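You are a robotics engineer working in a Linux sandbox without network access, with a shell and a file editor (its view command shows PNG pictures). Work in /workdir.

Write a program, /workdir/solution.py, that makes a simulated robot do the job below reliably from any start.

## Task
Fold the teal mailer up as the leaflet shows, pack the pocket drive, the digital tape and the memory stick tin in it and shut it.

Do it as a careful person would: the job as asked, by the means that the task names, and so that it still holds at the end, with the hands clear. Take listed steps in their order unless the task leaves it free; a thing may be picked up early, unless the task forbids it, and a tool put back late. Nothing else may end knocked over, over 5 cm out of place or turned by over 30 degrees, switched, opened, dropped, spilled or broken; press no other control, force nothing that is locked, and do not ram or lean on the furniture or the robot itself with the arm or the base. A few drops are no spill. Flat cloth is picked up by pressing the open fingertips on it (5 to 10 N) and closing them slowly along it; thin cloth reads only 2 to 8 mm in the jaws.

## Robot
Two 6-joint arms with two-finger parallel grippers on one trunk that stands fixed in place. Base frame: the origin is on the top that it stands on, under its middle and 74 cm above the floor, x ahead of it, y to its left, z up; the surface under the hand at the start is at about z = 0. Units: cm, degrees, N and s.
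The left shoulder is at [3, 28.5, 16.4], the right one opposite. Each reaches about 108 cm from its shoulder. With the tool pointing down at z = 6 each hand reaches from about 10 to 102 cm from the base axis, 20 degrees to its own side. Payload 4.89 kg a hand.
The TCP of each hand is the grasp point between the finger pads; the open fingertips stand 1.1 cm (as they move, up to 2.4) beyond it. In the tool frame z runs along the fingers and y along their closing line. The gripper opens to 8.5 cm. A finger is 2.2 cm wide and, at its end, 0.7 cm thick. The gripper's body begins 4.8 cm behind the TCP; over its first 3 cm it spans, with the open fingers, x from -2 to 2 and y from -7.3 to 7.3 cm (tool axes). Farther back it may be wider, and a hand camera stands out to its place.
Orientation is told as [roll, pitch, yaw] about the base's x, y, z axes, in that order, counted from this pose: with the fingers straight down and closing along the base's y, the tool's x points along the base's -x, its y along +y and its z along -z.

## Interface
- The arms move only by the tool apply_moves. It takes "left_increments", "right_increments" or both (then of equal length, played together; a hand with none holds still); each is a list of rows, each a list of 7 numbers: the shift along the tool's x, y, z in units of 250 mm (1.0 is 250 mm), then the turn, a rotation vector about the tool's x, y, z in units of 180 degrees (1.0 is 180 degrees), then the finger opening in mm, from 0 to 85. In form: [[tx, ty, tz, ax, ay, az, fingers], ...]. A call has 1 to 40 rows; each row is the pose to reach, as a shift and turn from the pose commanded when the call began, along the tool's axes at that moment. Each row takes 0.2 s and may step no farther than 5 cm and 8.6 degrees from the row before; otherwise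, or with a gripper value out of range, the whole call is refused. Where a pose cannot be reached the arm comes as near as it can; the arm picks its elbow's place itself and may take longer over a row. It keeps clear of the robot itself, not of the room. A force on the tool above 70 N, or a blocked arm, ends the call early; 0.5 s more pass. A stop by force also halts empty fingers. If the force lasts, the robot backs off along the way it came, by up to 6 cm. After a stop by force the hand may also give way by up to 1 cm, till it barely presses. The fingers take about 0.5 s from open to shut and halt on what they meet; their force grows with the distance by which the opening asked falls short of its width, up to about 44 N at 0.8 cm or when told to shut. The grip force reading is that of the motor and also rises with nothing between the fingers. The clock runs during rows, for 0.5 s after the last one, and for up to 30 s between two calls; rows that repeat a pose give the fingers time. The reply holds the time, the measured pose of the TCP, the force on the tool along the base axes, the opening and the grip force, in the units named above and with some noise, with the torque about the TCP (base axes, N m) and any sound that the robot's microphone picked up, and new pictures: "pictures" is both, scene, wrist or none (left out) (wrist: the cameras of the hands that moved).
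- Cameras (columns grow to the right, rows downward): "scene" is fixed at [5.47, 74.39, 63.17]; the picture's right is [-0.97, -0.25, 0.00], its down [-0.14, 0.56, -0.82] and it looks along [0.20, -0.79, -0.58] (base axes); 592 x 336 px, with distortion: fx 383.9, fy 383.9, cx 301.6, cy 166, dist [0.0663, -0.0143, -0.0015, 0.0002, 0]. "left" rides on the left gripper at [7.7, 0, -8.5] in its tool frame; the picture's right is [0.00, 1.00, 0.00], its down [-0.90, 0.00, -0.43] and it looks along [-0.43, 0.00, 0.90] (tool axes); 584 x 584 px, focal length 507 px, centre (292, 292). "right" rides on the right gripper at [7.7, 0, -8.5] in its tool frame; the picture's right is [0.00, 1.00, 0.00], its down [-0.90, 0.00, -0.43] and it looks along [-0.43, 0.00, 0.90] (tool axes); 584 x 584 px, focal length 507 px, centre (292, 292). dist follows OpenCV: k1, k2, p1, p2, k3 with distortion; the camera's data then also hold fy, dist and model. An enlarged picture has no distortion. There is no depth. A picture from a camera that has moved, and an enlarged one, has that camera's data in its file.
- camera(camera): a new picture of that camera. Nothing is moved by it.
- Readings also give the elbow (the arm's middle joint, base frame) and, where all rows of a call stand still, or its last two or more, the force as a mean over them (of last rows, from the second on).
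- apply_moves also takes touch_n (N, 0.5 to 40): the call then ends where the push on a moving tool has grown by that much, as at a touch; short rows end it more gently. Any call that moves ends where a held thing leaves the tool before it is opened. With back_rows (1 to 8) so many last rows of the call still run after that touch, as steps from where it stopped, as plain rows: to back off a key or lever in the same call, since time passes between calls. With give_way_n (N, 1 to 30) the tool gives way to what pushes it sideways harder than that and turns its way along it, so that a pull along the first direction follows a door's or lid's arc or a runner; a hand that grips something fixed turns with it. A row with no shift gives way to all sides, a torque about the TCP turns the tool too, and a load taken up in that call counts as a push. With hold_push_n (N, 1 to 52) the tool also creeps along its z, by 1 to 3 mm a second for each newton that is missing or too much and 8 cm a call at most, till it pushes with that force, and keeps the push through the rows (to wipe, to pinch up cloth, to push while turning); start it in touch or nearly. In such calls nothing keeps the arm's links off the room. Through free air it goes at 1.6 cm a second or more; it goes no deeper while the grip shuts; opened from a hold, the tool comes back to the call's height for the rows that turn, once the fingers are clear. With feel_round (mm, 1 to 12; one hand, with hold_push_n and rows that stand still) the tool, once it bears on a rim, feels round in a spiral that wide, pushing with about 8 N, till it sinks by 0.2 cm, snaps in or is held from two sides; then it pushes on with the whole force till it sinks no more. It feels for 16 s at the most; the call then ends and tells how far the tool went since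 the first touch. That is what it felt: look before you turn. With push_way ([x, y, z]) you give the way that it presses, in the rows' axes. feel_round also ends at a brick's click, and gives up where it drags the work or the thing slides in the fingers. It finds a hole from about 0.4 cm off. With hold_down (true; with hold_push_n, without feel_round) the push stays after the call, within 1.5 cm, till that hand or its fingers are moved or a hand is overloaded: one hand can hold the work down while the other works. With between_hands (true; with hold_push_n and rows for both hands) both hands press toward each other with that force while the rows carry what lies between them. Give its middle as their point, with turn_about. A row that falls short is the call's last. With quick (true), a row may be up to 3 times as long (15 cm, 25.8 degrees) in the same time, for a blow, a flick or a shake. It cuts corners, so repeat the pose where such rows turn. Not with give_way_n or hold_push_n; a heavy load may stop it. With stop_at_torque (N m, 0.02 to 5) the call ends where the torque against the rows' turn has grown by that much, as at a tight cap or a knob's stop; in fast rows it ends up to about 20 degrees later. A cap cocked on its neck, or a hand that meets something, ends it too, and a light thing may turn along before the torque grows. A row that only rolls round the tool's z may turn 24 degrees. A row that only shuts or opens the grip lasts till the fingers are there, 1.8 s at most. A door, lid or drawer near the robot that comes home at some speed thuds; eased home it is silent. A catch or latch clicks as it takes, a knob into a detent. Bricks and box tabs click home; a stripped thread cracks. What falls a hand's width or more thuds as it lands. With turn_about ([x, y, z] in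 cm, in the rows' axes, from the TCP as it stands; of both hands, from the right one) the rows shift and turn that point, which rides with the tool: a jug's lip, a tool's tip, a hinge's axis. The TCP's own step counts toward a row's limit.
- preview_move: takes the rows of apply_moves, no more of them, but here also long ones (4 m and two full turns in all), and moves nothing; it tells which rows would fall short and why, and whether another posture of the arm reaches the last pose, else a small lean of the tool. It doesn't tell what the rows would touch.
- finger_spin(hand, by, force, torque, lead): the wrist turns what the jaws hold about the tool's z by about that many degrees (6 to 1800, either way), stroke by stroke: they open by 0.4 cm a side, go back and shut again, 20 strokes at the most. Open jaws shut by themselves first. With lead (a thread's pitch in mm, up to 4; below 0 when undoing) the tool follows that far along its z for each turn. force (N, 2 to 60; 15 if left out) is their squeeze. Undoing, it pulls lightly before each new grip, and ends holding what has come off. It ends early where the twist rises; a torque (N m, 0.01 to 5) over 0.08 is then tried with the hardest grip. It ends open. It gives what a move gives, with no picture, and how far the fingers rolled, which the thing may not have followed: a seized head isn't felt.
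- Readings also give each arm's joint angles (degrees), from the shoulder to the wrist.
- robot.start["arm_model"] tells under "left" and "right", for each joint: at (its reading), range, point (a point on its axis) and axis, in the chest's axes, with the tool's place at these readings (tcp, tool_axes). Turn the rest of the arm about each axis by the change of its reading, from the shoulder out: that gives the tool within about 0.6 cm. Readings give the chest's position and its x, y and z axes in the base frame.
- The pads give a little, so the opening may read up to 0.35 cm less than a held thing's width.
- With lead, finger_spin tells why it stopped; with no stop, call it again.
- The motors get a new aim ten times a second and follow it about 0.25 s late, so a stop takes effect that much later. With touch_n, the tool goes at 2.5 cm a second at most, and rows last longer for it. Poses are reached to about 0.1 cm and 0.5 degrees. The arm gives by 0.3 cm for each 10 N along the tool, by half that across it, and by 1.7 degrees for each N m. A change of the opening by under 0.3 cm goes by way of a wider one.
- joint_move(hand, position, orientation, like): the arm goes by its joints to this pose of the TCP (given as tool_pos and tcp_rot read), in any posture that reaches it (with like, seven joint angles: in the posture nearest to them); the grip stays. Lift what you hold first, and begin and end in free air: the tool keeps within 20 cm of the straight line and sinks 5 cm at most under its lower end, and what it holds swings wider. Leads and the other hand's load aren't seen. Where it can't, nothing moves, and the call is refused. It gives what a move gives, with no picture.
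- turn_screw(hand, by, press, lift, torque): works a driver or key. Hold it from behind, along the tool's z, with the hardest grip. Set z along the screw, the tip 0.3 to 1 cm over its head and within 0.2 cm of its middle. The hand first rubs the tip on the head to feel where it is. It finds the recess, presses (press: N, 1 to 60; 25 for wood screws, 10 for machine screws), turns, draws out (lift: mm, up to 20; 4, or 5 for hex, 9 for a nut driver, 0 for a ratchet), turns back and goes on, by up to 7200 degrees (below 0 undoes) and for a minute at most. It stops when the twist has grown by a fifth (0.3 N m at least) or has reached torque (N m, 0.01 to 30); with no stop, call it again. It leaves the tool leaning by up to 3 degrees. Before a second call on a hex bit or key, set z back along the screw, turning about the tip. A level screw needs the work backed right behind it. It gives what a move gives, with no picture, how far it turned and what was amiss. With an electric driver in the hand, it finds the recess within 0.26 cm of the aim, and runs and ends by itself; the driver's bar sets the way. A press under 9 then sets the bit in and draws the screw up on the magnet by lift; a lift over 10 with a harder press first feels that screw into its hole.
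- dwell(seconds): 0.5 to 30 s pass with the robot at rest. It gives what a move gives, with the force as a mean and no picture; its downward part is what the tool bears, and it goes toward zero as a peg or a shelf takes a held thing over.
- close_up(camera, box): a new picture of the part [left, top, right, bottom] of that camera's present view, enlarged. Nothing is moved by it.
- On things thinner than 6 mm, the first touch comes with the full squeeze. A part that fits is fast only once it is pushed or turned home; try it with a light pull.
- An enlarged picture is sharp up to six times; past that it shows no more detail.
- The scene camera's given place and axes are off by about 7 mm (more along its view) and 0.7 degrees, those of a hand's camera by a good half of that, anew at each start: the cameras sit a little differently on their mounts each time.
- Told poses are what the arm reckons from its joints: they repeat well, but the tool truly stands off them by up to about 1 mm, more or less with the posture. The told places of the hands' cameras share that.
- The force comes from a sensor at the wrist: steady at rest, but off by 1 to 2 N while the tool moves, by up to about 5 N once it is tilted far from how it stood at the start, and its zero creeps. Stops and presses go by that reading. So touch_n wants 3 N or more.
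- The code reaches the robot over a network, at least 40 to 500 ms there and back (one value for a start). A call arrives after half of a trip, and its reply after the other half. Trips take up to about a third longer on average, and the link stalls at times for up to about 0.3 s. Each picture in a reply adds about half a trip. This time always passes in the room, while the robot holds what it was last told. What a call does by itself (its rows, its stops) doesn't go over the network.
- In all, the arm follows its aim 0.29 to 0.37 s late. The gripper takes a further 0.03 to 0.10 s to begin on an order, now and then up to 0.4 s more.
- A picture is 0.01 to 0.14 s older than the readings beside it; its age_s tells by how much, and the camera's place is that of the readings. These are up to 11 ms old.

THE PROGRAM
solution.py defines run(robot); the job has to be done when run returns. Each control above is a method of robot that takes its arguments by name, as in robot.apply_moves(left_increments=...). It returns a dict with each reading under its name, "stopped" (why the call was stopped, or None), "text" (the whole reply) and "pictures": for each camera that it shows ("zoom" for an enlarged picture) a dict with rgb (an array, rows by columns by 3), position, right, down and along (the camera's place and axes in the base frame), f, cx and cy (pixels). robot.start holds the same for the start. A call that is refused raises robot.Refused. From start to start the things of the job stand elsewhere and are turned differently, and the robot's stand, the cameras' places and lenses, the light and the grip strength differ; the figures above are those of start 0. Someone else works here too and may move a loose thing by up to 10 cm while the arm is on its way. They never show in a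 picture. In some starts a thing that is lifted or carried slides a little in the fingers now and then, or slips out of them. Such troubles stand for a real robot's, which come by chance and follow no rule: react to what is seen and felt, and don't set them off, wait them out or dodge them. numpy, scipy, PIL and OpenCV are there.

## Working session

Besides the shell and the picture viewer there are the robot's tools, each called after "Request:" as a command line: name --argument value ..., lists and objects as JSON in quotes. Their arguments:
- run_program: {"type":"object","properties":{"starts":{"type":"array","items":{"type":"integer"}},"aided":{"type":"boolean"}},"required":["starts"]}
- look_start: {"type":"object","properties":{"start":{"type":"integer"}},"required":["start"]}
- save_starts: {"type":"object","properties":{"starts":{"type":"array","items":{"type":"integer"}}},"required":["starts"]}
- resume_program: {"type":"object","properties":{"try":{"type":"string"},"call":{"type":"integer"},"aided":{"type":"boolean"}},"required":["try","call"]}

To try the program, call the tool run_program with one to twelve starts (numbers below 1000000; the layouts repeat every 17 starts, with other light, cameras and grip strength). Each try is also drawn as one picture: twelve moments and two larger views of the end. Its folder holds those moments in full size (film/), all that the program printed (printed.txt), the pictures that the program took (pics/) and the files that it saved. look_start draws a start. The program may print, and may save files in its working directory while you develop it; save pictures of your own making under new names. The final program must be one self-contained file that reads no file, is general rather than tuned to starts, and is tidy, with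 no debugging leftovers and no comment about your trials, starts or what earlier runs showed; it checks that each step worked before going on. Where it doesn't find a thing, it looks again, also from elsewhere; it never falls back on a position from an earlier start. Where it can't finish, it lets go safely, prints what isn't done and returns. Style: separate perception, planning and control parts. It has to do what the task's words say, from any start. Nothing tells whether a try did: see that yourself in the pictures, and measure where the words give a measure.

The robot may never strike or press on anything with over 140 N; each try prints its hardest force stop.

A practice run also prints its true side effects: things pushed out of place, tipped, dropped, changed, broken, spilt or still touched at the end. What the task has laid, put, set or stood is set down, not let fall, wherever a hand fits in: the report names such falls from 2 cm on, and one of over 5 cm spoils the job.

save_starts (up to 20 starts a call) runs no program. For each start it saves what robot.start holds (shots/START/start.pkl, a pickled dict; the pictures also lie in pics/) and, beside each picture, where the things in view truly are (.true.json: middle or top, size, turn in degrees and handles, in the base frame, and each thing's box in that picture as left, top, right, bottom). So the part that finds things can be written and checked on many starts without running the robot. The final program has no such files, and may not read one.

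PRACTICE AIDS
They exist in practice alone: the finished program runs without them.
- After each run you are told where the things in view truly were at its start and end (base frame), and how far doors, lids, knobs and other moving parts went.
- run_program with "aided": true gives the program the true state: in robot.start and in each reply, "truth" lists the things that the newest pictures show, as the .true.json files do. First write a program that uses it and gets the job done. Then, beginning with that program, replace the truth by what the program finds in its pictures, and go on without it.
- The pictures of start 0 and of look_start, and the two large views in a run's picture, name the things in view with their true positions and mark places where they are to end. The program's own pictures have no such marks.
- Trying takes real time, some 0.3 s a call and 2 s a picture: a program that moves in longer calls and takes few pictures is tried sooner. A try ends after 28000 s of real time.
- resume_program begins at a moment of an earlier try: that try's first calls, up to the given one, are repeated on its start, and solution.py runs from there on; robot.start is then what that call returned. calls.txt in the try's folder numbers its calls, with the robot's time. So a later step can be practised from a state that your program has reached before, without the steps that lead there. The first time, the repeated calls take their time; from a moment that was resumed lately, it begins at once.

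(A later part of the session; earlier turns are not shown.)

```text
truly, at the start (base frame, cm): teal mailer middle [15.0, -7.1, 0.2], turned -110.0 degrees; teal mailer inside top [15.4, -7.2, 0.3], turned -110.0 degrees; digital tape middle [16.7, 26.3, 1.3], turned -89.0 degrees; memory stick tin middle [25.1, 26.4, 1.4], turned -89.0 degrees; orange t-shirt middle [48.0, 38.9, 4.0], its own corners (two of the hem, then the upper outer ends) [[47.6, 30.8, 0.7], [45.7, 38.4, 0.6], [57.8, 40.5, 0.6], [40.7, 32.8, 0.8]], the middle of its top edge [53.3, 48.1, 0.7], 17% lying open; teal mailer left lid wing middle [37.0, -3.1, 0.2], turned to 0.0 degrees (shut 90.0, open 0.0); shirt basket middle [49.0, 38.0, 3.0], turned -90.0 degrees; teal mailer left back ear middle [28.2, 1.1, 0.2], turned to 0.0 degrees (shut 90.0, open 0.0); leaflet middle [62.2, -11.3, 13.3], turned -89.0 degrees; teal mailer left wall top middle [21.0, 9.1, 0.2], turned to 0.0 degrees (shut 90.0, open 0.0); teal mailer left inner wall middle [22.3, 12.7, 0.2], turned to 0.0 degrees (shut 90.0, open 0.0); teal mailer lid middle [33.1, -13.7, 0.2], turned to -0.0 degrees (shut 90.0, open 0.0); teal mailer left outer wall middle [19.7, 5.5, 0.2], turned to 0.0 degrees (shut 90.0, open 0.0); teal mailer back wall middle [24.2, -10.4, 0.2], turned to -0.0 degrees (shut 90.0, open 0.0); teal mailer tuck flap middle [41.7, -16.9, 0.2], turned to -0.0 degrees (shut 90.0, open 0.0); teal mailer left front ear middle [10.3, 7.7, 0.2], turned to -0.0 degrees (shut 90.0, open 0.0)
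truly, at the end (base frame, cm): teal mailer right wall top middle [26.4, -21.4, 7.3], turned to 86.4 degrees (shut 90.0, open 0.0); teal mailer left wall top middle [26.5, -2.4, 7.3], turned to 88.4 degrees (shut 90.0, open 0.0); teal mailer lid middle [26.5, -11.9, 7.1], turned to 90.0 degrees (shut 90.0, open 0.0); teal mailer right lid wing middle [26.5, -20.5, 4.5], turned to 91.9 degrees (shut 90.0, open 0.0); teal mailer right outer wall middle [26.4, -21.7, 3.7], turned to 89.6 degrees (shut 90.0, open 0.0); teal mailer right inner wall middle [26.4, -21.0, 3.8], turned to 93.0 degrees (shut 90.0, open 0.0); teal mailer left lid wing middle [26.5, -3.3, 4.5], turned to 92.4 degrees (shut 90.0, open 0.0); teal mailer left outer wall middle [26.5, -2.0, 3.7], turned to 89.6 degrees (shut 90.0, open 0.0); teal mailer left inner wall middle [26.5, -2.7, 3.8], turned to 91.0 degrees (shut 90.0, open 0.0); teal mailer tuck flap middle [20.5, -11.9, 3.8], turned to 89.7 degrees (shut 90.0, open 0.0); teal mailer back wall middle [32.5, -11.9, 3.7], turned to 91.1 degrees (shut 90.0, open 0.0); teal mailer front wall middle [20.2, -11.9, 3.7], turned to 89.2 degrees (shut 90.0, open 0.0)
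truly, parts that move: teal mailer left lid wing turns from 90 (shut) to 0 (open) degrees: 0 at the start, 0 to 159.6 on the way, 92.4 at the end; teal mailer left back ear turns from 90 (shut) to 0 (open) degrees: 0 at the start, -42.7 to 142.4 on the way, 89.5 at the end; teal mailer left wall top turns from 90 (shut) to 0 (open) degrees: 0 at the start, -0.9 to 91.8 on the way, 88.4 at the end; teal mailer left inner wall turns from 90 (shut) to 0 (open) degrees: 0 at the start, -0.1 to 134.8 on the way, 91 at the end; teal mailer lid turns from 90 (shut) to 0 (open) degrees: -0 at the start, -2.1 to 90 on the way, 90 at the end; teal mailer left outer wall turns from 90 (shut) to 0 (open) degrees: 0 at the start, 0 to 90.4 on the way, 89.6 at the end; teal mailer back wall turns from 90 (shut) to 0 (open) degrees: -0 at the start, -0.1 to 152.1 on the way, 91.1 at the end; teal mailer tuck flap turns from 90 (shut) to 0 (open) degrees: -0 at the start, -0 to 116.5 on the way, 89.7 at the end
The mailer is packed and shut.

start 40: the program ran to its end; ended at 738 s after 306 calls; force stops 0; side effects: none; picture: runs/041_start40/film.png
truly, at the start (base frame, cm): teal mailer middle [23.3, 9.5, 0.2], turned 139.0 degrees; pocket drive middle [57.3, -11.9, 1.3], turned 128.0 degrees; teal mailer inside top [23.1, 9.2, 0.3], turned 139.0 degrees; digital tape middle [50.5, -17.2, 1.3], turned 128.0 degrees; memory stick tin middle [44.0, -22.5, 1.4], turned 128.0 degrees; teal mailer left front ear middle [38.9, 8.8, 0.2], turned to -0.0 degrees (shut 90.0, open 0.0); outgoing tray middle [50.5, -17.2, 0.5], turned 128.0 degrees; orange t-shirt middle [36.0, -47.3, 4.0], its own corners (two of the hem, then the upper outer ends) [[30.6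, -41.3, 0.7], [37.2, -45.4, 0.6], [30.2, -55.4, 0.6], [36.9, -37.8, 0.8]], the middle of its top edge [38.7, -57.5, 0.7], 17% lying open; teal mailer left inner wall middle [39.4, -4.2, 0.2], turned to 0.0 degrees (shut 90.0, open 0.0); teal mailer front wall middle [29.6, 16.8, 0.2], turned to 0.0 degrees (shut 90.0, open 0.0); teal mailer left wall top middle [36.5, -1.8, 0.2], turned to 0.0 degrees (shut 90.0, open 0.0); shirt basket middle [34.6, -47.4, 3.0], turned 135.0 degrees; teal mailer left outer wall middle [33.5, 0.8, 0.2], turned to 0.0 degrees (shut 90.0, open 0.0)
truly, at the end (base frame, cm): teal mailer left wall top middle [33.9, 20.1, 7.3], turned to 88.1 degrees (shut 90.0, open 0.0); teal mailer right wall top middle [34.1, 1.0, 7.3], turned to 87.3 degrees (shut 90.0, open 0.0); teal mailer left lid wing middle [34.0, 19.0, 4.4], turned to 95.3 degrees (shut 90.0, open 0.0); teal mailer lid middle [34.0, 10.5, 7.1], turned to 90.7 degrees (shut 90.0, open 0.0); teal mailer left outer wall middle [33.9, 20.4, 3.7], turned to 89.6 degrees (shut 90.0, open 0.0); teal mailer left inner wall middle [33.9, 19.7, 3.8], turned to 91.3 degrees (shut 90.0, open 0.0); teal mailer right lid wing middle [34.2, 2.1, 4.4], turned to 95.8 degrees (shut 90.0, open 0.0); teal mailer right outer wall middle [34.1, 0.7, 3.7], turned to 89.6 degrees (shut 90.0, open 0.0); teal mailer right inner wall middle [34.1, 1.4, 3.8], turned to 92.1 degrees (shut 90.0, open 0.0); teal mailer back wall middle [40.1, 10.6, 3.7], turned to 91.1 degrees (shut 90.0, open 0.0); teal mailer tuck flap middle [28.1, 10.5, 3.7], turned to 89.0 degrees (shut 90.0, open 0.0); teal mailer front wall middle [27.8, 10.4, 3.7], turned to 89.2 degrees (shut 90.0, open 0.0)
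truly, parts that move: teal mailer left front ear turns from 90 (shut) to 0 (open) degrees: -0 at the start, -52.4 to 154.7 on the way, 89.5 at the end; teal mailer left inner wall turns from 90 (shut) to 0 (open) degrees: 0 at the start, 0 to 136 on the way, 91.3 at the end; teal mailer front wall turns from 90 (shut) to 0 (open) degrees: 0 at the start, 0 to 155.1 on the way, 89.2 at the end; teal mailer left wall top turns from 90 (shut) to 0 (open) degrees: 0 at the start, -0.8 to 91.9 on the way, 88.1 at the end; teal mailer left outer wall turns from 90 (shut) to 0 (open) degrees: 0 at the start, -0.1 to 90.4 on the way, 89.6 at the end; teal mailer left lid wing turns from 90 (shut) to 0 (open) degrees: 0 at the start, 0 to 165.5 on the way, 95.3 at the end; teal mailer left back ear turns from 90 (shut) to 0 (open) degrees: 0 at the start, -35.8 to 141.9 on the way, 89.6 at the end; teal mailer right front ear turns from 90 (shut) to 0 (open) degrees: -0 at the start, -52.4 to 150.7 on the way, 89.5 at the end
The mailer is packed and shut.

start 41: the program ran to its end; ended at 839 s after 330 calls; force stops 0; side effects: none; picture: runs/041_start41/film.png
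truly, at the start (base frame, cm): teal mailer middle [19.6, -12.7, 0.2], turned -78.0 degrees; pocket drive middle [7.8, 25.3, 1.3], turned -84.0 degrees; teal mailer inside top [20.0, -12.6, 0.3], turned -78.0 degrees; digital tape middle [16.4, 26.2, 1.3], turned -84.0 degrees; memory stick tin middle [24.7, 27.0, 1.4], turned -84.0 degrees; leaflet middle [62.0, -7.1, 13.3], turned -89.0 degrees; teal mailer tuck flap middle [47.3, -6.5, 0.2], turned to -0.0 degrees (shut 90.0, open 0.0); orange t-shirt middle [48.0, 38.9, 4.0], its own corners (two of the hem, then the upper outer ends) [[47.6, 30.8, 0.7], [45.7, 38.4, 0.6], [57.8, 40.5, 0.6], [40.7, 32.8, 0.8]], the middle of its top edge [53.3, 48.1, 0.7], 17% lying open; teal mailer lid middle [38.4, -8.5, 0.2], turned to -0.0 degrees (shut 90.0, open 0.0); shirt basket middle [49.0, 38.0, 3.0], turned -90.0 degrees; teal mailer left lid wing middle [35.9, 2.6, 0.2], turned to 0.0 degrees (shut 90.0, open 0.0); teal mailer right lid wing middle [40.8, -19.6, 0.2], turned to 0.0 degrees (shut 90.0, open 0.0); teal mailer back wall middle [29.1, -10.6, 0.2], turned to -0.0 degrees (shut 90.0, open 0.0); teal mailer left back ear middle [26.3, 1.4, 0.2], turned to 0.0 degrees (shut 90.0, open 0.0); teal mailer right back ear middle [31.6, -22.6, 0.2], turned to 0.0 degrees (shut 90.0, open 0.0)
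truly, at the end (base frame, cm): teal mailer right wall top middle [24.5, -21.5, 7.3], turned to 86.2 degrees (shut 90.0, open 0.0); teal mailer left wall top middle [24.5, -2.5, 7.3], turned to 87.8 degrees (shut 90.0, open 0.0); teal mailer lid middle [24.5, -12.0, 7.1], turned to 90.5 degrees (shut 90.0, open 0.0); teal mailer right lid wing middle [24.6, -20.5, 4.4], turned to 93.3 degrees (shut 90.0, open 0.0); teal mailer right outer wall middle [24.5, -21.8, 3.7], turned to 89.6 degrees (shut 90.0, open 0.0); teal mailer right inner wall middle [24.5, -21.1, 3.8], turned to 93.2 degrees (shut 90.0, open 0.0); teal mailer left lid wing middle [24.6, -3.4, 4.4], turned to 92.5 degrees (shut 90.0, open 0.0); teal mailer left outer wall middle [24.5, -2.1, 3.7], turned to 89.6 degrees (shut 90.0, open 0.0); teal mailer left inner wall middle [24.5, -2.8, 3.8], turned to 91.6 degrees (shut 90.0, open 0.0); teal mailer back wall middle [30.6, -12.0, 3.7], turned to 91.1 degrees (shut 90.0, open 0.0); teal mailer tuck flap middle [18.6, -12.0, 3.7], turned to 89.2 degrees (shut 90.0, open 0.0); teal mailer front wall middle [18.3, -12.0, 3.7], turned to 89.2 degrees (shut 90.0, open 0.0)
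truly, parts that move: teal mailer tuck flap turns from 90 (shut) to 0 (open) degrees: -0 at the start, -0 to 120.5 on the way, 89.2 at the end; teal mailer lid turns from 90 (shut) to 0 (open) degrees: -0 at the start, -3.3 to 90.5 on the way, 90.5 at the end; teal mailer left lid wing turns from 90 (shut) to 0 (open) degrees: 0 at the start, 0 to 160.1 on the way, 92.5 at the end; teal mailer right lid wing turns from 90 (shut) to 0 (open) degrees: 0 at the start, 0 to 161.7 on the way, 93.3 at the end; teal mailer back wall turns from 90 (shut) to 0 (open) degrees: -0 at the start, -0 to 152.9 on the way, 91.1 at the end; teal mailer left back ear turns from 90 (shut) to 0 (open) degrees: 0 at the start, -45.4 to 143 on the way, 89.5 at the end; teal mailer right back ear turns from 90 (shut) to 0 (open) degrees: 0 at the start, -45.4 to 142.9 on the way, 89.5 at the end; teal mailer right outer wall turns from 90 (shut) to 0 (open) degrees: 0 at the start, -0.1 to 90.4 on the way, 89.6 at the end
Trying to pack the digital tape: the fingers came down on something.
The mailer is packed and shut.

start 44: the program ran to its end; ended at 807 s after 323 calls; force stops 0; side effects: none; picture: runs/041_start44/film.png
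truly, at the start (base frame, cm): teal mailer middle [19.5, -13.2, 0.2], turned -55.0 degrees; pocket drive middle [8.8, 25.8, 1.3], turned -91.0 degrees; teal mailer inside top [19.8, -13.0, 0.3], turned -55.0 degrees; digital tape middle [17.4, 25.7, 1.3], turned -91.0 degrees; memory stick tin middle [25.8, 25.6, 1.4], turned -91.0 degrees; leaflet middle [61.1, -14.6, 13.3], turned -93.0 degrees; orange t-shirt middle [48.0, 38.9, 4.0], its own corners (two of the hem, then the upper outer ends) [[47.6, 30.8, 0.7], [45.7, 38.4, 0.6], [57.8, 40.5, 0.6], [40.7, 32.8, 0.8]], the middle of its top edge [53.3, 48.1, 0.7], 17% lying open; shirt basket middle [49.0, 38.0, 3.0], turned -90.0 degrees; teal mailer right lid wing middle [41.8, -11.4, 0.2], turned to 0.0 degrees (shut 90.0, open 0.0); teal mailer tuck flap middle [42.7, 3.2, 0.2], turned to -0.0 degrees (shut 90.0, open 0.0); teal mailer lid middle [35.2, -2.1, 0.2], turned to -0.0 degrees (shut 90.0, open 0.0); teal mailer right back ear middle [34.4, -17.7, 0.2], turned to 0.0 degrees (shut 90.0, open 0.0); teal mailer back wall middle [27.5, -7.6, 0.2], turned to -0.0 degrees (shut 90.0, open 0.0); teal mailer left lid wing middle [28.7, 7.2, 0.2], turned to 0.0 degrees (shut 90.0, open 0.0)
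truly, at the end (base frame, cm): teal mailer right wall top middle [26.8, -21.3, 7.3], turned to 85.9 degrees (shut 90.0, open 0.0); teal mailer left wall top middle [26.8, -2.3, 7.3], turned to 88.6 degrees (shut 90.0, open 0.0); teal mailer lid middle [26.8, -11.8, 7.2], turned to 89.9 degrees (shut 90.0, open 0.0); teal mailer right lid wing middle [26.8, -20.4, 4.5], turned to 93.2 degrees (shut 90.0, open 0.0); teal mailer right outer wall middle [26.7, -21.7, 3.7], turned to 89.6 degrees (shut 90.0, open 0.0); teal mailer right inner wall middle [26.8, -20.9, 3.8], turned to 93.5 degrees (shut 90.0, open 0.0); teal mailer left lid wing middle [26.8, -3.2, 4.5], turned to 92.5 degrees (shut 90.0, open 0.0); teal mailer left outer wall middle [26.8, -1.9, 3.7], turned to 89.6 degrees (shut 90.0, open 0.0); teal mailer left inner wall middle [26.8, -2.7, 3.8], turned to 90.8 degrees (shut 90.0, open 0.0); teal mailer tuck flap middle [20.9, -11.8, 3.8], turned to 89.8 degrees (shut 90.0, open 0.0); teal mailer back wall middle [32.9, -11.8, 3.7], turned to 91.1 degrees (shut 90.0, open 0.0); teal mailer front wall middle [20.6, -11.8, 3.7], turned to 89.2 degrees (shut 90.0, open 0.0)
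truly, parts that move: teal mailer right lid wing turns from 90 (shut) to 0 (open) degrees: 0 at the start, 0 to 161.6 on the way, 93.2 at the end; teal mailer tuck flap turns from 90 (shut) to 0 (open) degrees: -0 at the start, -0 to 114.9 on the way, 89.8 at the end; teal mailer lid turns from 90 (shut) to 0 (open) degrees: -0 at the start, -3.2 to 89.9 on the way, 89.9 at the end; teal mailer right back ear turns from 90 (shut) to 0 (open) degrees: 0 at the start, -45.1 to 145.1 on the way, 89.5 at the end; teal mailer back wall turns from 90 (shut) to 0 (open) degrees: -0 at the start, -0 to 152.8 on the way, 91.1 at the end; teal mailer left lid wing turns from 90 (shut) to 0 (open) degrees: 0 at the start, 0 to 160.4 on the way, 92.5 at the end; teal mailer right outer wall turns from 90 (shut) to 0 (open) degrees: 0 at the start, -0.1 to 90.4 on the way, 89.6 at the end; teal mailer front wall turns from 90 (shut) to 0 (open) degrees: 0 at the start, -0.1 to 154.6 on the way, 89.2 at the end
The mailer is packed and shut.

start 50: the program ran to its end; ended at 976 s after 375 calls; force stops 0; side effects: none; picture: runs/041_start50/film.png
truly, at the start (base frame, cm): teal mailer middle [16.2, -11.6, 0.2], turned -100.0 degrees; pocket drive middle [8.8, 27.8, 1.3], turned -90.0 degrees; teal mailer inside top [16.6, -11.7, 0.3], turned -100.0 degrees; digital tape middle [17.4, 27.8, 1.3], turned -90.0 degrees; memory stick tin middle [25.8, 27.8, 1.4], turned -90.0 degrees; teal mailer left lid wing middle [37.2, -3.7, 0.2], turned to 0.0 degrees (shut 90.0, open 0.0); orange t-shirt middle [48.0, 38.9, 4.0], its own corners (two of the hem, then the upper outer ends) [[47.6, 30.8, 0.7], [45.7, 38.4, 0.6], [57.8, 40.5, 0.6], [40.7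, 32.8, 0.8]], the middle of its top edge [53.3, 48.1, 0.7], 17% lying open; teal mailer left back ear middle [27.8, -1.1, 0.2], turned to 0.0 degrees (shut 90.0, open 0.0); leaflet middle [61.9, -10.8, 13.3], turned -88.0 degrees; teal mailer lid middle [35.2, -14.9, 0.2], turned to -0.0 degrees (shut 90.0, open 0.0); shirt basket middle [49.0, 38.0, 3.0], turned -90.0 degrees; teal mailer tuck flap middle [44.2, -16.4, 0.2], turned to -0.0 degrees (shut 90.0, open 0.0); teal mailer left wall top middle [19.2, 5.4, 0.2], turned to 0.0 degrees (shut 90.0, open 0.0); teal mailer back wall middle [25.8, -13.2, 0.2], turned to -0.0 degrees (shut 90.0, open 0.0); teal mailer left outer wall middle [18.5, 1.6, 0.2], turned to 0.0 degrees (shut 90.0, open 0.0); teal mailer left inner wall middle [19.8, 9.2, 0.2], turned to 0.0 degrees (shut 90.0, open 0.0)
truly, at the end (base frame, cm): teal mailer right wall top middle [25.8, -18.3, 7.3], turned to 85.5 degrees (shut 90.0, open 0.0); teal mailer left wall top middle [25.9, 0.8, 7.3], turned to 88.7 degrees (shut 90.0, open 0.0); teal mailer right lid wing middle [25.9, -17.3, 4.4], turned to 94.0 degrees (shut 90.0, open 0.0); teal mailer right outer wall middle [25.8, -18.6, 3.7], turned to 89.6 degrees (shut 90.0, open 0.0); teal mailer right inner wall middle [25.8, -17.9, 3.8], turned to 93.9 degrees (shut 90.0, open 0.0); teal mailer left lid wing middle [26.0, -0.2, 4.4], turned to 92.5 degrees (shut 90.0, open 0.0); teal mailer lid middle [25.9, -8.8, 7.0], turned to 91.1 degrees (shut 90.0, open 0.0); teal mailer left outer wall middle [25.9, 1.1, 3.7], turned to 89.6 degrees (shut 90.0, open 0.0); teal mailer left inner wall middle [25.9, 0.4, 3.8], turned to 90.7 degrees (shut 90.0, open 0.0)
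truly, parts that move: teal mailer left lid wing turns from 90 (shut) to 0 (open) degrees: 0 at the start, 0 to 159.9 on the way, 92.5 at the end; teal mailer left back ear turns from 90 (shut) to 0 (open) degrees: 0 at the start, -46.6 to 144.1 on the way, 89.5 at the end; teal mailer lid turns from 90 (shut) to 0 (open) degrees: -0 at the start, -3.6 to 91.1 on the way, 91.1 at the end; teal mailer tuck flap turns from 90 (shut) to 0 (open) degrees: -0 at the start, -0 to 117.5 on the way, 88.5 at the end; teal mailer left wall top turns from 90 (shut) to 0 (open) degrees: 0 at the start, -0.9 to 92.3 on the way, 88.7 at the end; teal mailer back wall turns from 90 (shut) to 0 (open) degrees: -0 at the start, -0 to 153.2 on the way, 91.1 at the end; teal mailer left outer wall turns from 90 (shut) to 0 (open) degrees: 0 at the start, 0 to 90.4 on the way, 89.6 at the end; teal mailer left inner wall turns from 90 (shut) to 0 (open) degrees: 0 at the start, -0.1 to 134.1 on the way, 90.7 at the end
Trying to pack the memory stick tin: the fingers came down on something.
Trying to pack the memory stick tin: it slipped out of the fingers.
The mailer is packed and shut.

start 55: the program ran to its end; ended at 840 s after 316 calls; force stops 0; side effects: none; picture: runs/041_start55/film.png
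truly, at the start (base frame, cm): teal mailer middle [18.9, -13.9, 0.2], turned -73.0 degrees; pocket drive middle [9.5, 24.1, 1.3], turned -83.0 degrees; teal mailer inside top [19.3, -13.8, 0.3], turned -73.0 degrees; digital tape middle [18.0, 25.1, 1.3], turned -83.0 degrees; memory stick tin middle [26.4, 26.1, 1.4], turned -83.0 degrees; leaflet middle [61.8, -11.2, 13.3], turned -91.0 degrees; orange t-shirt middle [48.0, 38.9, 4.0], its own corners (two of the hem, then the upper outer ends) [[47.6, 30.8, 0.7], [45.7, 38.4, 0.6], [57.8, 40.5, 0.6], [40.7, 32.8, 0.8]], the middle of its top edge [53.3, 48.1, 0.7], 17% lying open; teal mailer tuck flap middle [46.1, -5.7, 0.2], turned to -0.0 degrees (shut 90.0, open 0.0); shirt basket middle [49.0, 38.0, 3.0], turned -90.0 degrees; teal mailer lid middle [37.3, -8.3, 0.2], turned to -0.0 degrees (shut 90.0, open 0.0); teal mailer left lid wing middle [34.1, 2.6, 0.2], turned to 0.0 degrees (shut 90.0, open 0.0); teal mailer right lid wing middle [40.7, -19.2, 0.2], turned to 0.0 degrees (shut 90.0, open 0.0); teal mailer back wall middle [28.2, -11.1, 0.2], turned to -0.0 degrees (shut 90.0, open 0.0); teal mailer left back ear middle [24.5, 0.6, 0.2], turned to 0.0 degrees (shut 90.0, open 0.0); teal mailer right back ear middle [31.6, -22.9, 0.2], turned to 0.0 degrees (shut 90.0, open 0.0)
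truly, at the end (base frame, cm): teal mailer right wall top middle [26.3, -21.4, 7.3], turned to 86.8 degrees (shut 90.0, open 0.0); teal mailer left wall top middle [26.2, -2.4, 7.3], turned to 87.9 degrees (shut 90.0, open 0.0); teal mailer lid middle [26.3, -11.9, 7.1], turned to 90.8 degrees (shut 90.0, open 0.0); teal mailer right lid wing middle [26.3, -20.4, 4.4], turned to 94.4 degrees (shut 90.0, open 0.0); teal mailer right outer wall middle [26.3, -21.8, 3.7], turned to 89.6 degrees (shut 90.0, open 0.0); teal mailer right inner wall middle [26.3, -21.0, 3.8], turned to 92.6 degrees (shut 90.0, open 0.0); teal mailer left lid wing middle [26.3, -3.4, 4.4], turned to 93.5 degrees (shut 90.0, open 0.0); teal mailer left outer wall middle [26.2, -2.0, 3.7], turned to 89.6 degrees (shut 90.0, open 0.0); teal mailer left inner wall middle [26.2, -2.8, 3.8], turned to 91.5 degrees (shut 90.0, open 0.0); teal mailer back wall middle [32.3, -11.9, 3.7], turned to 91.1 degrees (shut 90.0, open 0.0); teal mailer tuck flap middle [20.3, -11.9, 3.7], turned to 88.9 degrees (shut 90.0, open 0.0); teal mailer front wall middle [20.0, -11.9, 3.7], turned to 89.2 degrees (shut 90.0, open 0.0)
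truly, parts that move: teal mailer tuck flap turns from 90 (shut) to 0 (open) degrees: -0 at the start, -0 to 112.9 on the way, 88.9 at the end; teal mailer lid turns from 90 (shut) to 0 (open) degrees: -0 at the start, -3.4 to 90.8 on the way, 90.8 at the end; teal mailer left lid wing turns from 90 (shut) to 0 (open) degrees: 0 at the start, 0 to 161.9 on the way, 93.5 at the end; teal mailer right lid wing turns from 90 (shut) to 0 (open) degrees: 0 at the start, 0 to 163 on the way, 94.4 at the end; teal mailer back wall turns from 90 (shut) to 0 (open) degrees: -0 at the start, -0 to 152.4 on the way, 91.1 at the end; teal mailer left back ear turns from 90 (shut) to 0 (open) degrees: 0 at the start, -43.8 to 144.1 on the way, 89.6 at the end; teal mailer right back ear turns from 90 (shut) to 0 (open) degrees: 0 at the start, -43.8 to 145.2 on the way, 89.6 at the end; teal mailer right outer wall turns from 90 (shut) to 0 (open) degrees: 0 at the start, -0.2 to 90.4 on the way, 89.6 at the end
The mailer is packed and shut.

start 56: the program ran to its end; ended at 833 s after 347 calls; force stops 0; side effects: none; picture: runs/041_start56/film.png
truly, at the start (base frame, cm): teal mailer middle [17.7, -5.7, 0.2], turned -60.0 degrees; pocket drive middle [8.1, 27.9, 1.3], turned -88.0 degrees; teal mailer inside top [18.1, -5.4, 0.3], turned -60.0 degrees; digital tape middle [16.7, 28.2, 1.3], turned -88.0 degrees; memory stick tin middle [25.1, 28.5, 1.4], turned -88.0 degrees; teal mailer lid middle [34.3, 4.1, 0.2], turned to -0.0 degrees (shut 90.0, open 0.0); teal mailer right lid wing middle [40.1, -5.7, 0.2], turned to 0.0 degrees (shut 90.0, open 0.0); teal mailer tuck flap middle [42.2, 8.7, 0.2], turned to -0.0 degrees (shut 90.0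, open 0.0); orange t-shirt middle [48.0, 38.9, 4.0], its own corners (two of the hem, then the upper outer ends) [[47.6, 30.8, 0.7], [45.7, 38.4, 0.6], [57.8, 40.5, 0.6], [40.7, 32.8, 0.8]], the middle of its top edge [53.3, 48.1, 0.7], 17% lying open; teal mailer back wall middle [26.1, -0.7, 0.2], turned to -0.0 degrees (shut 90.0, open 0.0); leaflet middle [62.5, -10.9, 13.3], turned -91.0 degrees; teal mailer right back ear middle [32.2, -11.4, 0.2], turned to 0.0 degrees (shut 90.0, open 0.0); teal mailer left lid wing middle [28.6, 13.9, 0.2], turned to 0.0 degrees (shut 90.0, open 0.0); shirt basket middle [49.0, 38.0, 3.0], turned -90.0 degrees; teal mailer left back ear middle [19.8, 9.8, 0.2], turned to 0.0 degrees (shut 90.0, open 0.0); teal mailer right outer wall middle [24.5, -17.2, 0.2], turned to 0.0 degrees (shut 90.0, open 0.0)
truly, at the end (base frame, cm): teal mailer right wall top middle [26.0, -21.5, 7.3], turned to 86.6 degrees (shut 90.0, open 0.0); teal mailer left wall top middle [26.0, -2.5, 7.3], turned to 89.6 degrees (shut 90.0, open 0.0); teal mailer lid middle [26.0, -12.0, 7.2], turned to 89.8 degrees (shut 90.0, open 0.0); teal mailer right lid wing middle [26.0, -20.5, 4.5], turned to 95.5 degrees (shut 90.0, open 0.0); teal mailer right outer wall middle [26.0, -21.9, 3.7], turned to 89.6 degrees (shut 90.0, open 0.0); teal mailer right inner wall middle [26.0, -21.2, 3.8], turned to 92.8 degrees (shut 90.0, open 0.0); teal mailer left lid wing middle [26.1, -3.4, 4.5], turned to 92.2 degrees (shut 90.0, open 0.0); teal mailer left outer wall middle [26.0, -2.2, 3.7], turned to 89.6 degrees (shut 90.0, open 0.0); teal mailer left inner wall middle [26.0, -2.9, 3.8], turned to 89.8 degrees (shut 90.0, open 0.0); teal mailer tuck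 flap middle [20.1, -12.0, 3.9], turned to 89.9 degrees (shut 90.0, open 0.0); teal mailer back wall middle [32.1, -12.1, 3.7], turned to 91.1 degrees (shut 90.0, open 0.0); teal mailer front wall middle [19.8, -12.0, 3.7], turned to 89.2 degrees (shut 90.0, open 0.0)
truly, parts that move: teal mailer lid turns from 90 (shut) to 0 (open) degrees: -0 at the start, -3.7 to 89.8 on the way, 89.8 at the end; teal mailer right lid wing turns from 90 (shut) to 0 (open) degrees: 0 at the start, 0 to 165.4 on the way, 95.5 at the end; teal mailer tuck flap turns from 90 (shut) to 0 (open) degrees: -0 at the start, -0 to 113.6 on the way, 89.9 at the end; teal mailer back wall turns from 90 (shut) to 0 (open) degrees: -0 at the start, -0 to 152.5 on the way, 91.1 at the end; teal mailer right back ear turns from 90 (shut) to 0 (open) degrees: 0 at the start, -43.7 to 143.5 on the way, 89.5 at the end; teal mailer left lid wing turns from 90 (shut) to 0 (open) degrees: 0 at the start, 0 to 160.5 on the way, 92.2 at the end; teal mailer left back ear turns from 90 (shut) to 0 (open) degrees: 0 at the start, -43.7 to 144.9 on the way, 89.5 at the end; teal mailer right outer wall turns from 90 (shut) to 0 (open) degrees: 0 at the start, -0.1 to 90.4 on the way, 89.6 at the end
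Trying to pack the pocket drive: it slipped out of the fingers.
The mailer is packed and shut.

start 59: the program ran to its end; ended at 1044 s after 382 calls; force stops 1, the hardest at 70 N; side effects: none; picture: runs/041_start59/film.png
truly, at the start (base frame, cm): teal mailer middle [15.8, -12.8, 0.2], turned -79.0 degrees; pocket drive middle [8.3, 27.4, 1.3], turned -101.0 degrees; teal mailer inside top [16.2, -12.7, 0.3], turned -79.0 degrees; digital tape middle [16.8, 25.8, 1.3], turned -101.0 degrees; memory stick tin middle [25.0, 24.2, 1.4], turned -101.0 degrees; leaflet middle [62.0, -6.1, 13.3], turned -89.0 degrees; teal mailer tuck flap middle [43.7, -7.5, 0.2], turned to -0.0 degrees (shut 90.0, open 0.0); orange t-shirt middle [48.0, 38.9, 4.0], its own corners (two of the hem, then the upper outer ends) [[47.6, 30.8, 0.7], [45.7, 38.4, 0.6], [57.8, 40.5, 0.6], [40.7, 32.8, 0.8]], the middle of its top edge [53.3, 48.1, 0.7], 17% lying open; shirt basket middle [49.0, 38.0, 3.0], turned -90.0 degrees; teal mailer lid middle [34.7, -9.2, 0.2], turned to -0.0 degrees (shut 90.0, open 0.0); teal mailer left lid wing middle [32.7, 1.9, 0.2], turned to 0.0 degrees (shut 90.0, open 0.0); teal mailer right lid wing middle [36.9, -20.4, 0.2], turned to 0.0 degrees (shut 90.0, open 0.0); teal mailer back wall middle [25.4, -11.0, 0.2], turned to -0.0 degrees (shut 90.0, open 0.0); teal mailer left back ear middle [23.0, 1.0, 0.2], turned to 0.0 degrees (shut 90.0, open 0.0); teal mailer right back ear middle [27.5, -23.1, 0.2], turned to 0.0 degrees (shut 90.0, open 0.0)
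truly, at the end (base frame, cm): teal mailer middle [22.7, -12.0, 0.2], turned -88.0 degrees; memory stick tin middle [16.8, -12.4, 6.6], turned 2.0 degrees; teal mailer right wall top middle [22.9, -21.5, 7.3], turned to 83.0 degrees (shut 90.0, open 0.0); teal mailer right lid wing middle [23.2, -20.6, 5.7], turned to 93.2 degrees (shut 90.0, open 0.0); teal mailer lid middle [23.5, -12.0, 8.3], turned to 83.8 degrees (shut 90.0, open 0.0); teal mailer left wall top middle [22.4, -2.5, 7.3], turned to 83.1 degrees (shut 90.0, open 0.0); teal mailer right back ear middle [26.6, -21.4, 3.8], turned to 89.5 degrees (shut 90.0, open 0.0); teal mailer right inner wall middle [22.9, -21.2, 3.8], turned to 96.4 degrees (shut 90.0, open 0.0); teal mailer right outer wall middle [22.9, -21.9, 3.7], turned to 89.6 degrees (shut 90.0, open 0.0); teal mailer right front ear middle [19.1, -21.6, 3.9], turned to 89.8 degrees (shut 90.0, open 0.0); teal mailer left lid wing middle [22.7, -3.4, 5.7], turned to 92.7 degrees (shut 90.0, open 0.0); teal mailer tuck flap middle [17.9, -12.1, 6.2], turned to 105.9 degrees (shut 90.0, open 0.0); teal mailer left back ear middle [26.1, -2.4, 3.8], turned to 89.5 degrees (shut 90.0, open 0.0); teal mailer left outer wall middle [22.4, -2.2, 3.7], turned to 89.6 degrees (shut 90.0, open 0.0); teal mailer left inner wall middle [22.4, -2.9, 3.8], turned to 96.3 degrees (shut 90.0, open 0.0); teal mailer left front ear middle [18.6, -2.6, 3.9], turned to 89.9 degrees (shut 90.0, open 0.0)
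truly, parts that move: teal mailer tuck flap turns from 90 (shut) to 0 (open) degrees: -0 at the start, -0 to 149.9 on the way, 105.9 at the end; teal mailer lid turns from 90 (shut) to 0 (open) degrees: -0 at the start, -3.4 to 89.7 on the way, 83.8 at the end; teal mailer left lid wing turns from 90 (shut) to 0 (open) degrees: 0 at the start, 0 to 160.1 on the way, 92.7 at the end; teal mailer right lid wing turns from 90 (shut) to 0 (open) degrees: 0 at the start, 0 to 160.9 on the way, 93.2 at the end; teal mailer back wall turns from 90 (shut) to 0 (open) degrees: -0 at the start, -0.2 to 151.9 on the way, 85.6 at the end; teal mailer left back ear turns from 90 (shut) to 0 (open) degrees: 0 at the start, -42 to 142.2 on the way, 89.5 at the end; teal mailer right back ear turns from 90 (shut) to 0 (open) degrees: 0 at the start, -42 to 144.8 on the way, 89.5 at the end; teal mailer right outer wall turns from 90 (shut) to 0 (open) degrees: 0 at the start, -0.2 to 90.5 on the way, 89.6 at the end
Trying to fold the right side wall: a hand met something hard.
Trying to fold the lid: the crease "lid" stands at 43 degrees, not 96.
Trying to fold the lid: the crease "lid" stands at 47 degrees, not 96.
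The mailer is packed and shut.

start 149: the program ran to its end; ended at 803 s after 306 calls; force stops 0; side effects: none; picture: runs/041_start149/film.png
truly, at the start (base frame, cm): teal mailer middle [17.7, 6.3, 0.2], turned 133.0 degrees; pocket drive middle [53.3, -15.2, 1.3], turned 125.0 degrees; teal mailer inside top [17.4, 6.0, 0.3], turned 133.0 degrees; digital tape middle [46.3, -20.2, 1.3], turned 125.0 degrees; memory stick tin middle [39.5, -25.0, 1.4], turned 125.0 degrees; outgoing tray middle [46.3, -20.2, 0.5], turned 125.0 degrees; teal mailer left front ear middle [33.0, 3.8, 0.2], turned to -0.0 degrees (shut 90.0, open 0.0); orange t-shirt middle [30.7, -48.3, 3.9], its own corners (two of the hem, then the upper outer ends) [[24.8, -42.5, 0.7], [31.8, -46.2, 0.6], [25.5, -56.7, 0.6], [30.8, -38.7, 0.8]], the middle of its top edge [34.3, -58.2, 0.7], 17% lying open; teal mailer left inner wall middle [32.0, -9.2, 0.2], turned to 0.0 degrees (shut 90.0, open 0.0); teal mailer left wall top middle [29.4, -6.4, 0.2], turned to 0.0 degrees (shut 90.0, open 0.0); shirt basket middle [29.4, -48.4, 3.0], turned 140.0 degrees; teal mailer left outer wall middle [26.8, -3.5, 0.2], turned to 0.0 degrees (shut 90.0, open 0.0)
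truly, at the end (base frame, cm): teal mailer right wall top middle [30.5, -3.6, 7.3], turned to 85.9 degrees (shut 90.0, open 0.0); teal mailer left wall top middle [31.9, 15.4, 7.3], turned to 89.3 degrees (shut 90.0, open 0.0); teal mailer right lid wing middle [30.7, -2.6, 4.4], turned to 94.3 degrees (shut 90.0, open 0.0); teal mailer left lid wing middle [31.9, 14.5, 4.4], turned to 92.6 degrees (shut 90.0, open 0.0); teal mailer right outer wall middle [30.5, -3.9, 3.7], turned to 89.6 degrees (shut 90.0, open 0.0); teal mailer left outer wall middle [31.9, 15.7, 3.7], turned to 89.6 degrees (shut 90.0, open 0.0); teal mailer right inner wall middle [30.6, -3.2, 3.8], turned to 93.5 degrees (shut 90.0, open 0.0); teal mailer left inner wall middle [31.9, 15.0, 3.8], turned to 90.1 degrees (shut 90.0, open 0.0); teal mailer lid middle [31.2, 5.9, 7.1], turned to 90.3 degrees (shut 90.0, open 0.0)
truly, parts that move: teal mailer left front ear turns from 90 (shut) to 0 (open) degrees: -0 at the start, -53.5 to 148.6 on the way, 89.5 at the end; teal mailer left inner wall turns from 90 (shut) to 0 (open) degrees: 0 at the start, -0.1 to 134.6 on the way, 90.1 at the end; teal mailer left wall top turns from 90 (shut) to 0 (open) degrees: 0 at the start, -0.6 to 92.5 on the way, 89.3 at the end; teal mailer left outer wall turns from 90 (shut) to 0 (open) degrees: 0 at the start, -0.1 to 90.4 on the way, 89.6 at the end; teal mailer front wall turns from 90 (shut) to 0 (open) degrees: 0 at the start, 0 to 155.3 on the way, 89.2 at the end; teal mailer left back ear turns from 90 (shut) to 0 (open) degrees: 0 at the start, -40.3 to 145.5 on the way, 89.5 at the end; teal mailer right front ear turns from 90 (shut) to 0 (open) degrees: -0 at the start, -53.5 to 148.9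 on the way, 89.5 at the end; teal mailer left lid wing turns from 90 (shut) to 0 (open) degrees: 0 at the start, 0 to 160.6 on the way, 92.6 at the end
The mailer is packed and shut.
```

```bash
cd /workdir && cp -r src dev/src_041 && cat dev/st.sh && KEEP='s/x/x/' dev/st.sh runs/041_start59 10 | cut -c1-230; KEEP='s/x/x/' dev/st.sh runs/041_start59 9 | cut -c1-230 | tail -14
```

```text
#!/bin/bash
# st.sh RUNDIR TASK [nth attempt] : compact log of one task
cd /workdir; awk -v k="^== $2 " -v n=${3:-1} '$0 ~ /^==/ {on=0} $0 ~ k {c++; on=(c==n)} on' runs/$1/log.txt | grep -v "picture<" | sed -E -e "${KEEP:-s/(drive|tape|tin)\[[^]]*\] y[-0-9]* t[0-9]*//g}" -e 's/stops so far: [0-9]*, the hardest at [0-9]* N//; s/stopped in row ([0-9]*) \([a-z]* hand\): the (.{12})[^|]*/STOP\1 \2 /; s/<[a-z_]* [0-9.]*//; s/ g0.00//g; s/ f\(0 0 0\)//; s/  */ /g; s/, 0.2\]/]/; s/ t0//g' | cut -c1-${W:-150}awk: fatal: cannot open file `runs/runs/041_start59/log.txt' for reading: No such file or directory
awk: fatal: cannot open file `runs/runs/041_start59/log.txt' for reading: No such file or directory
```

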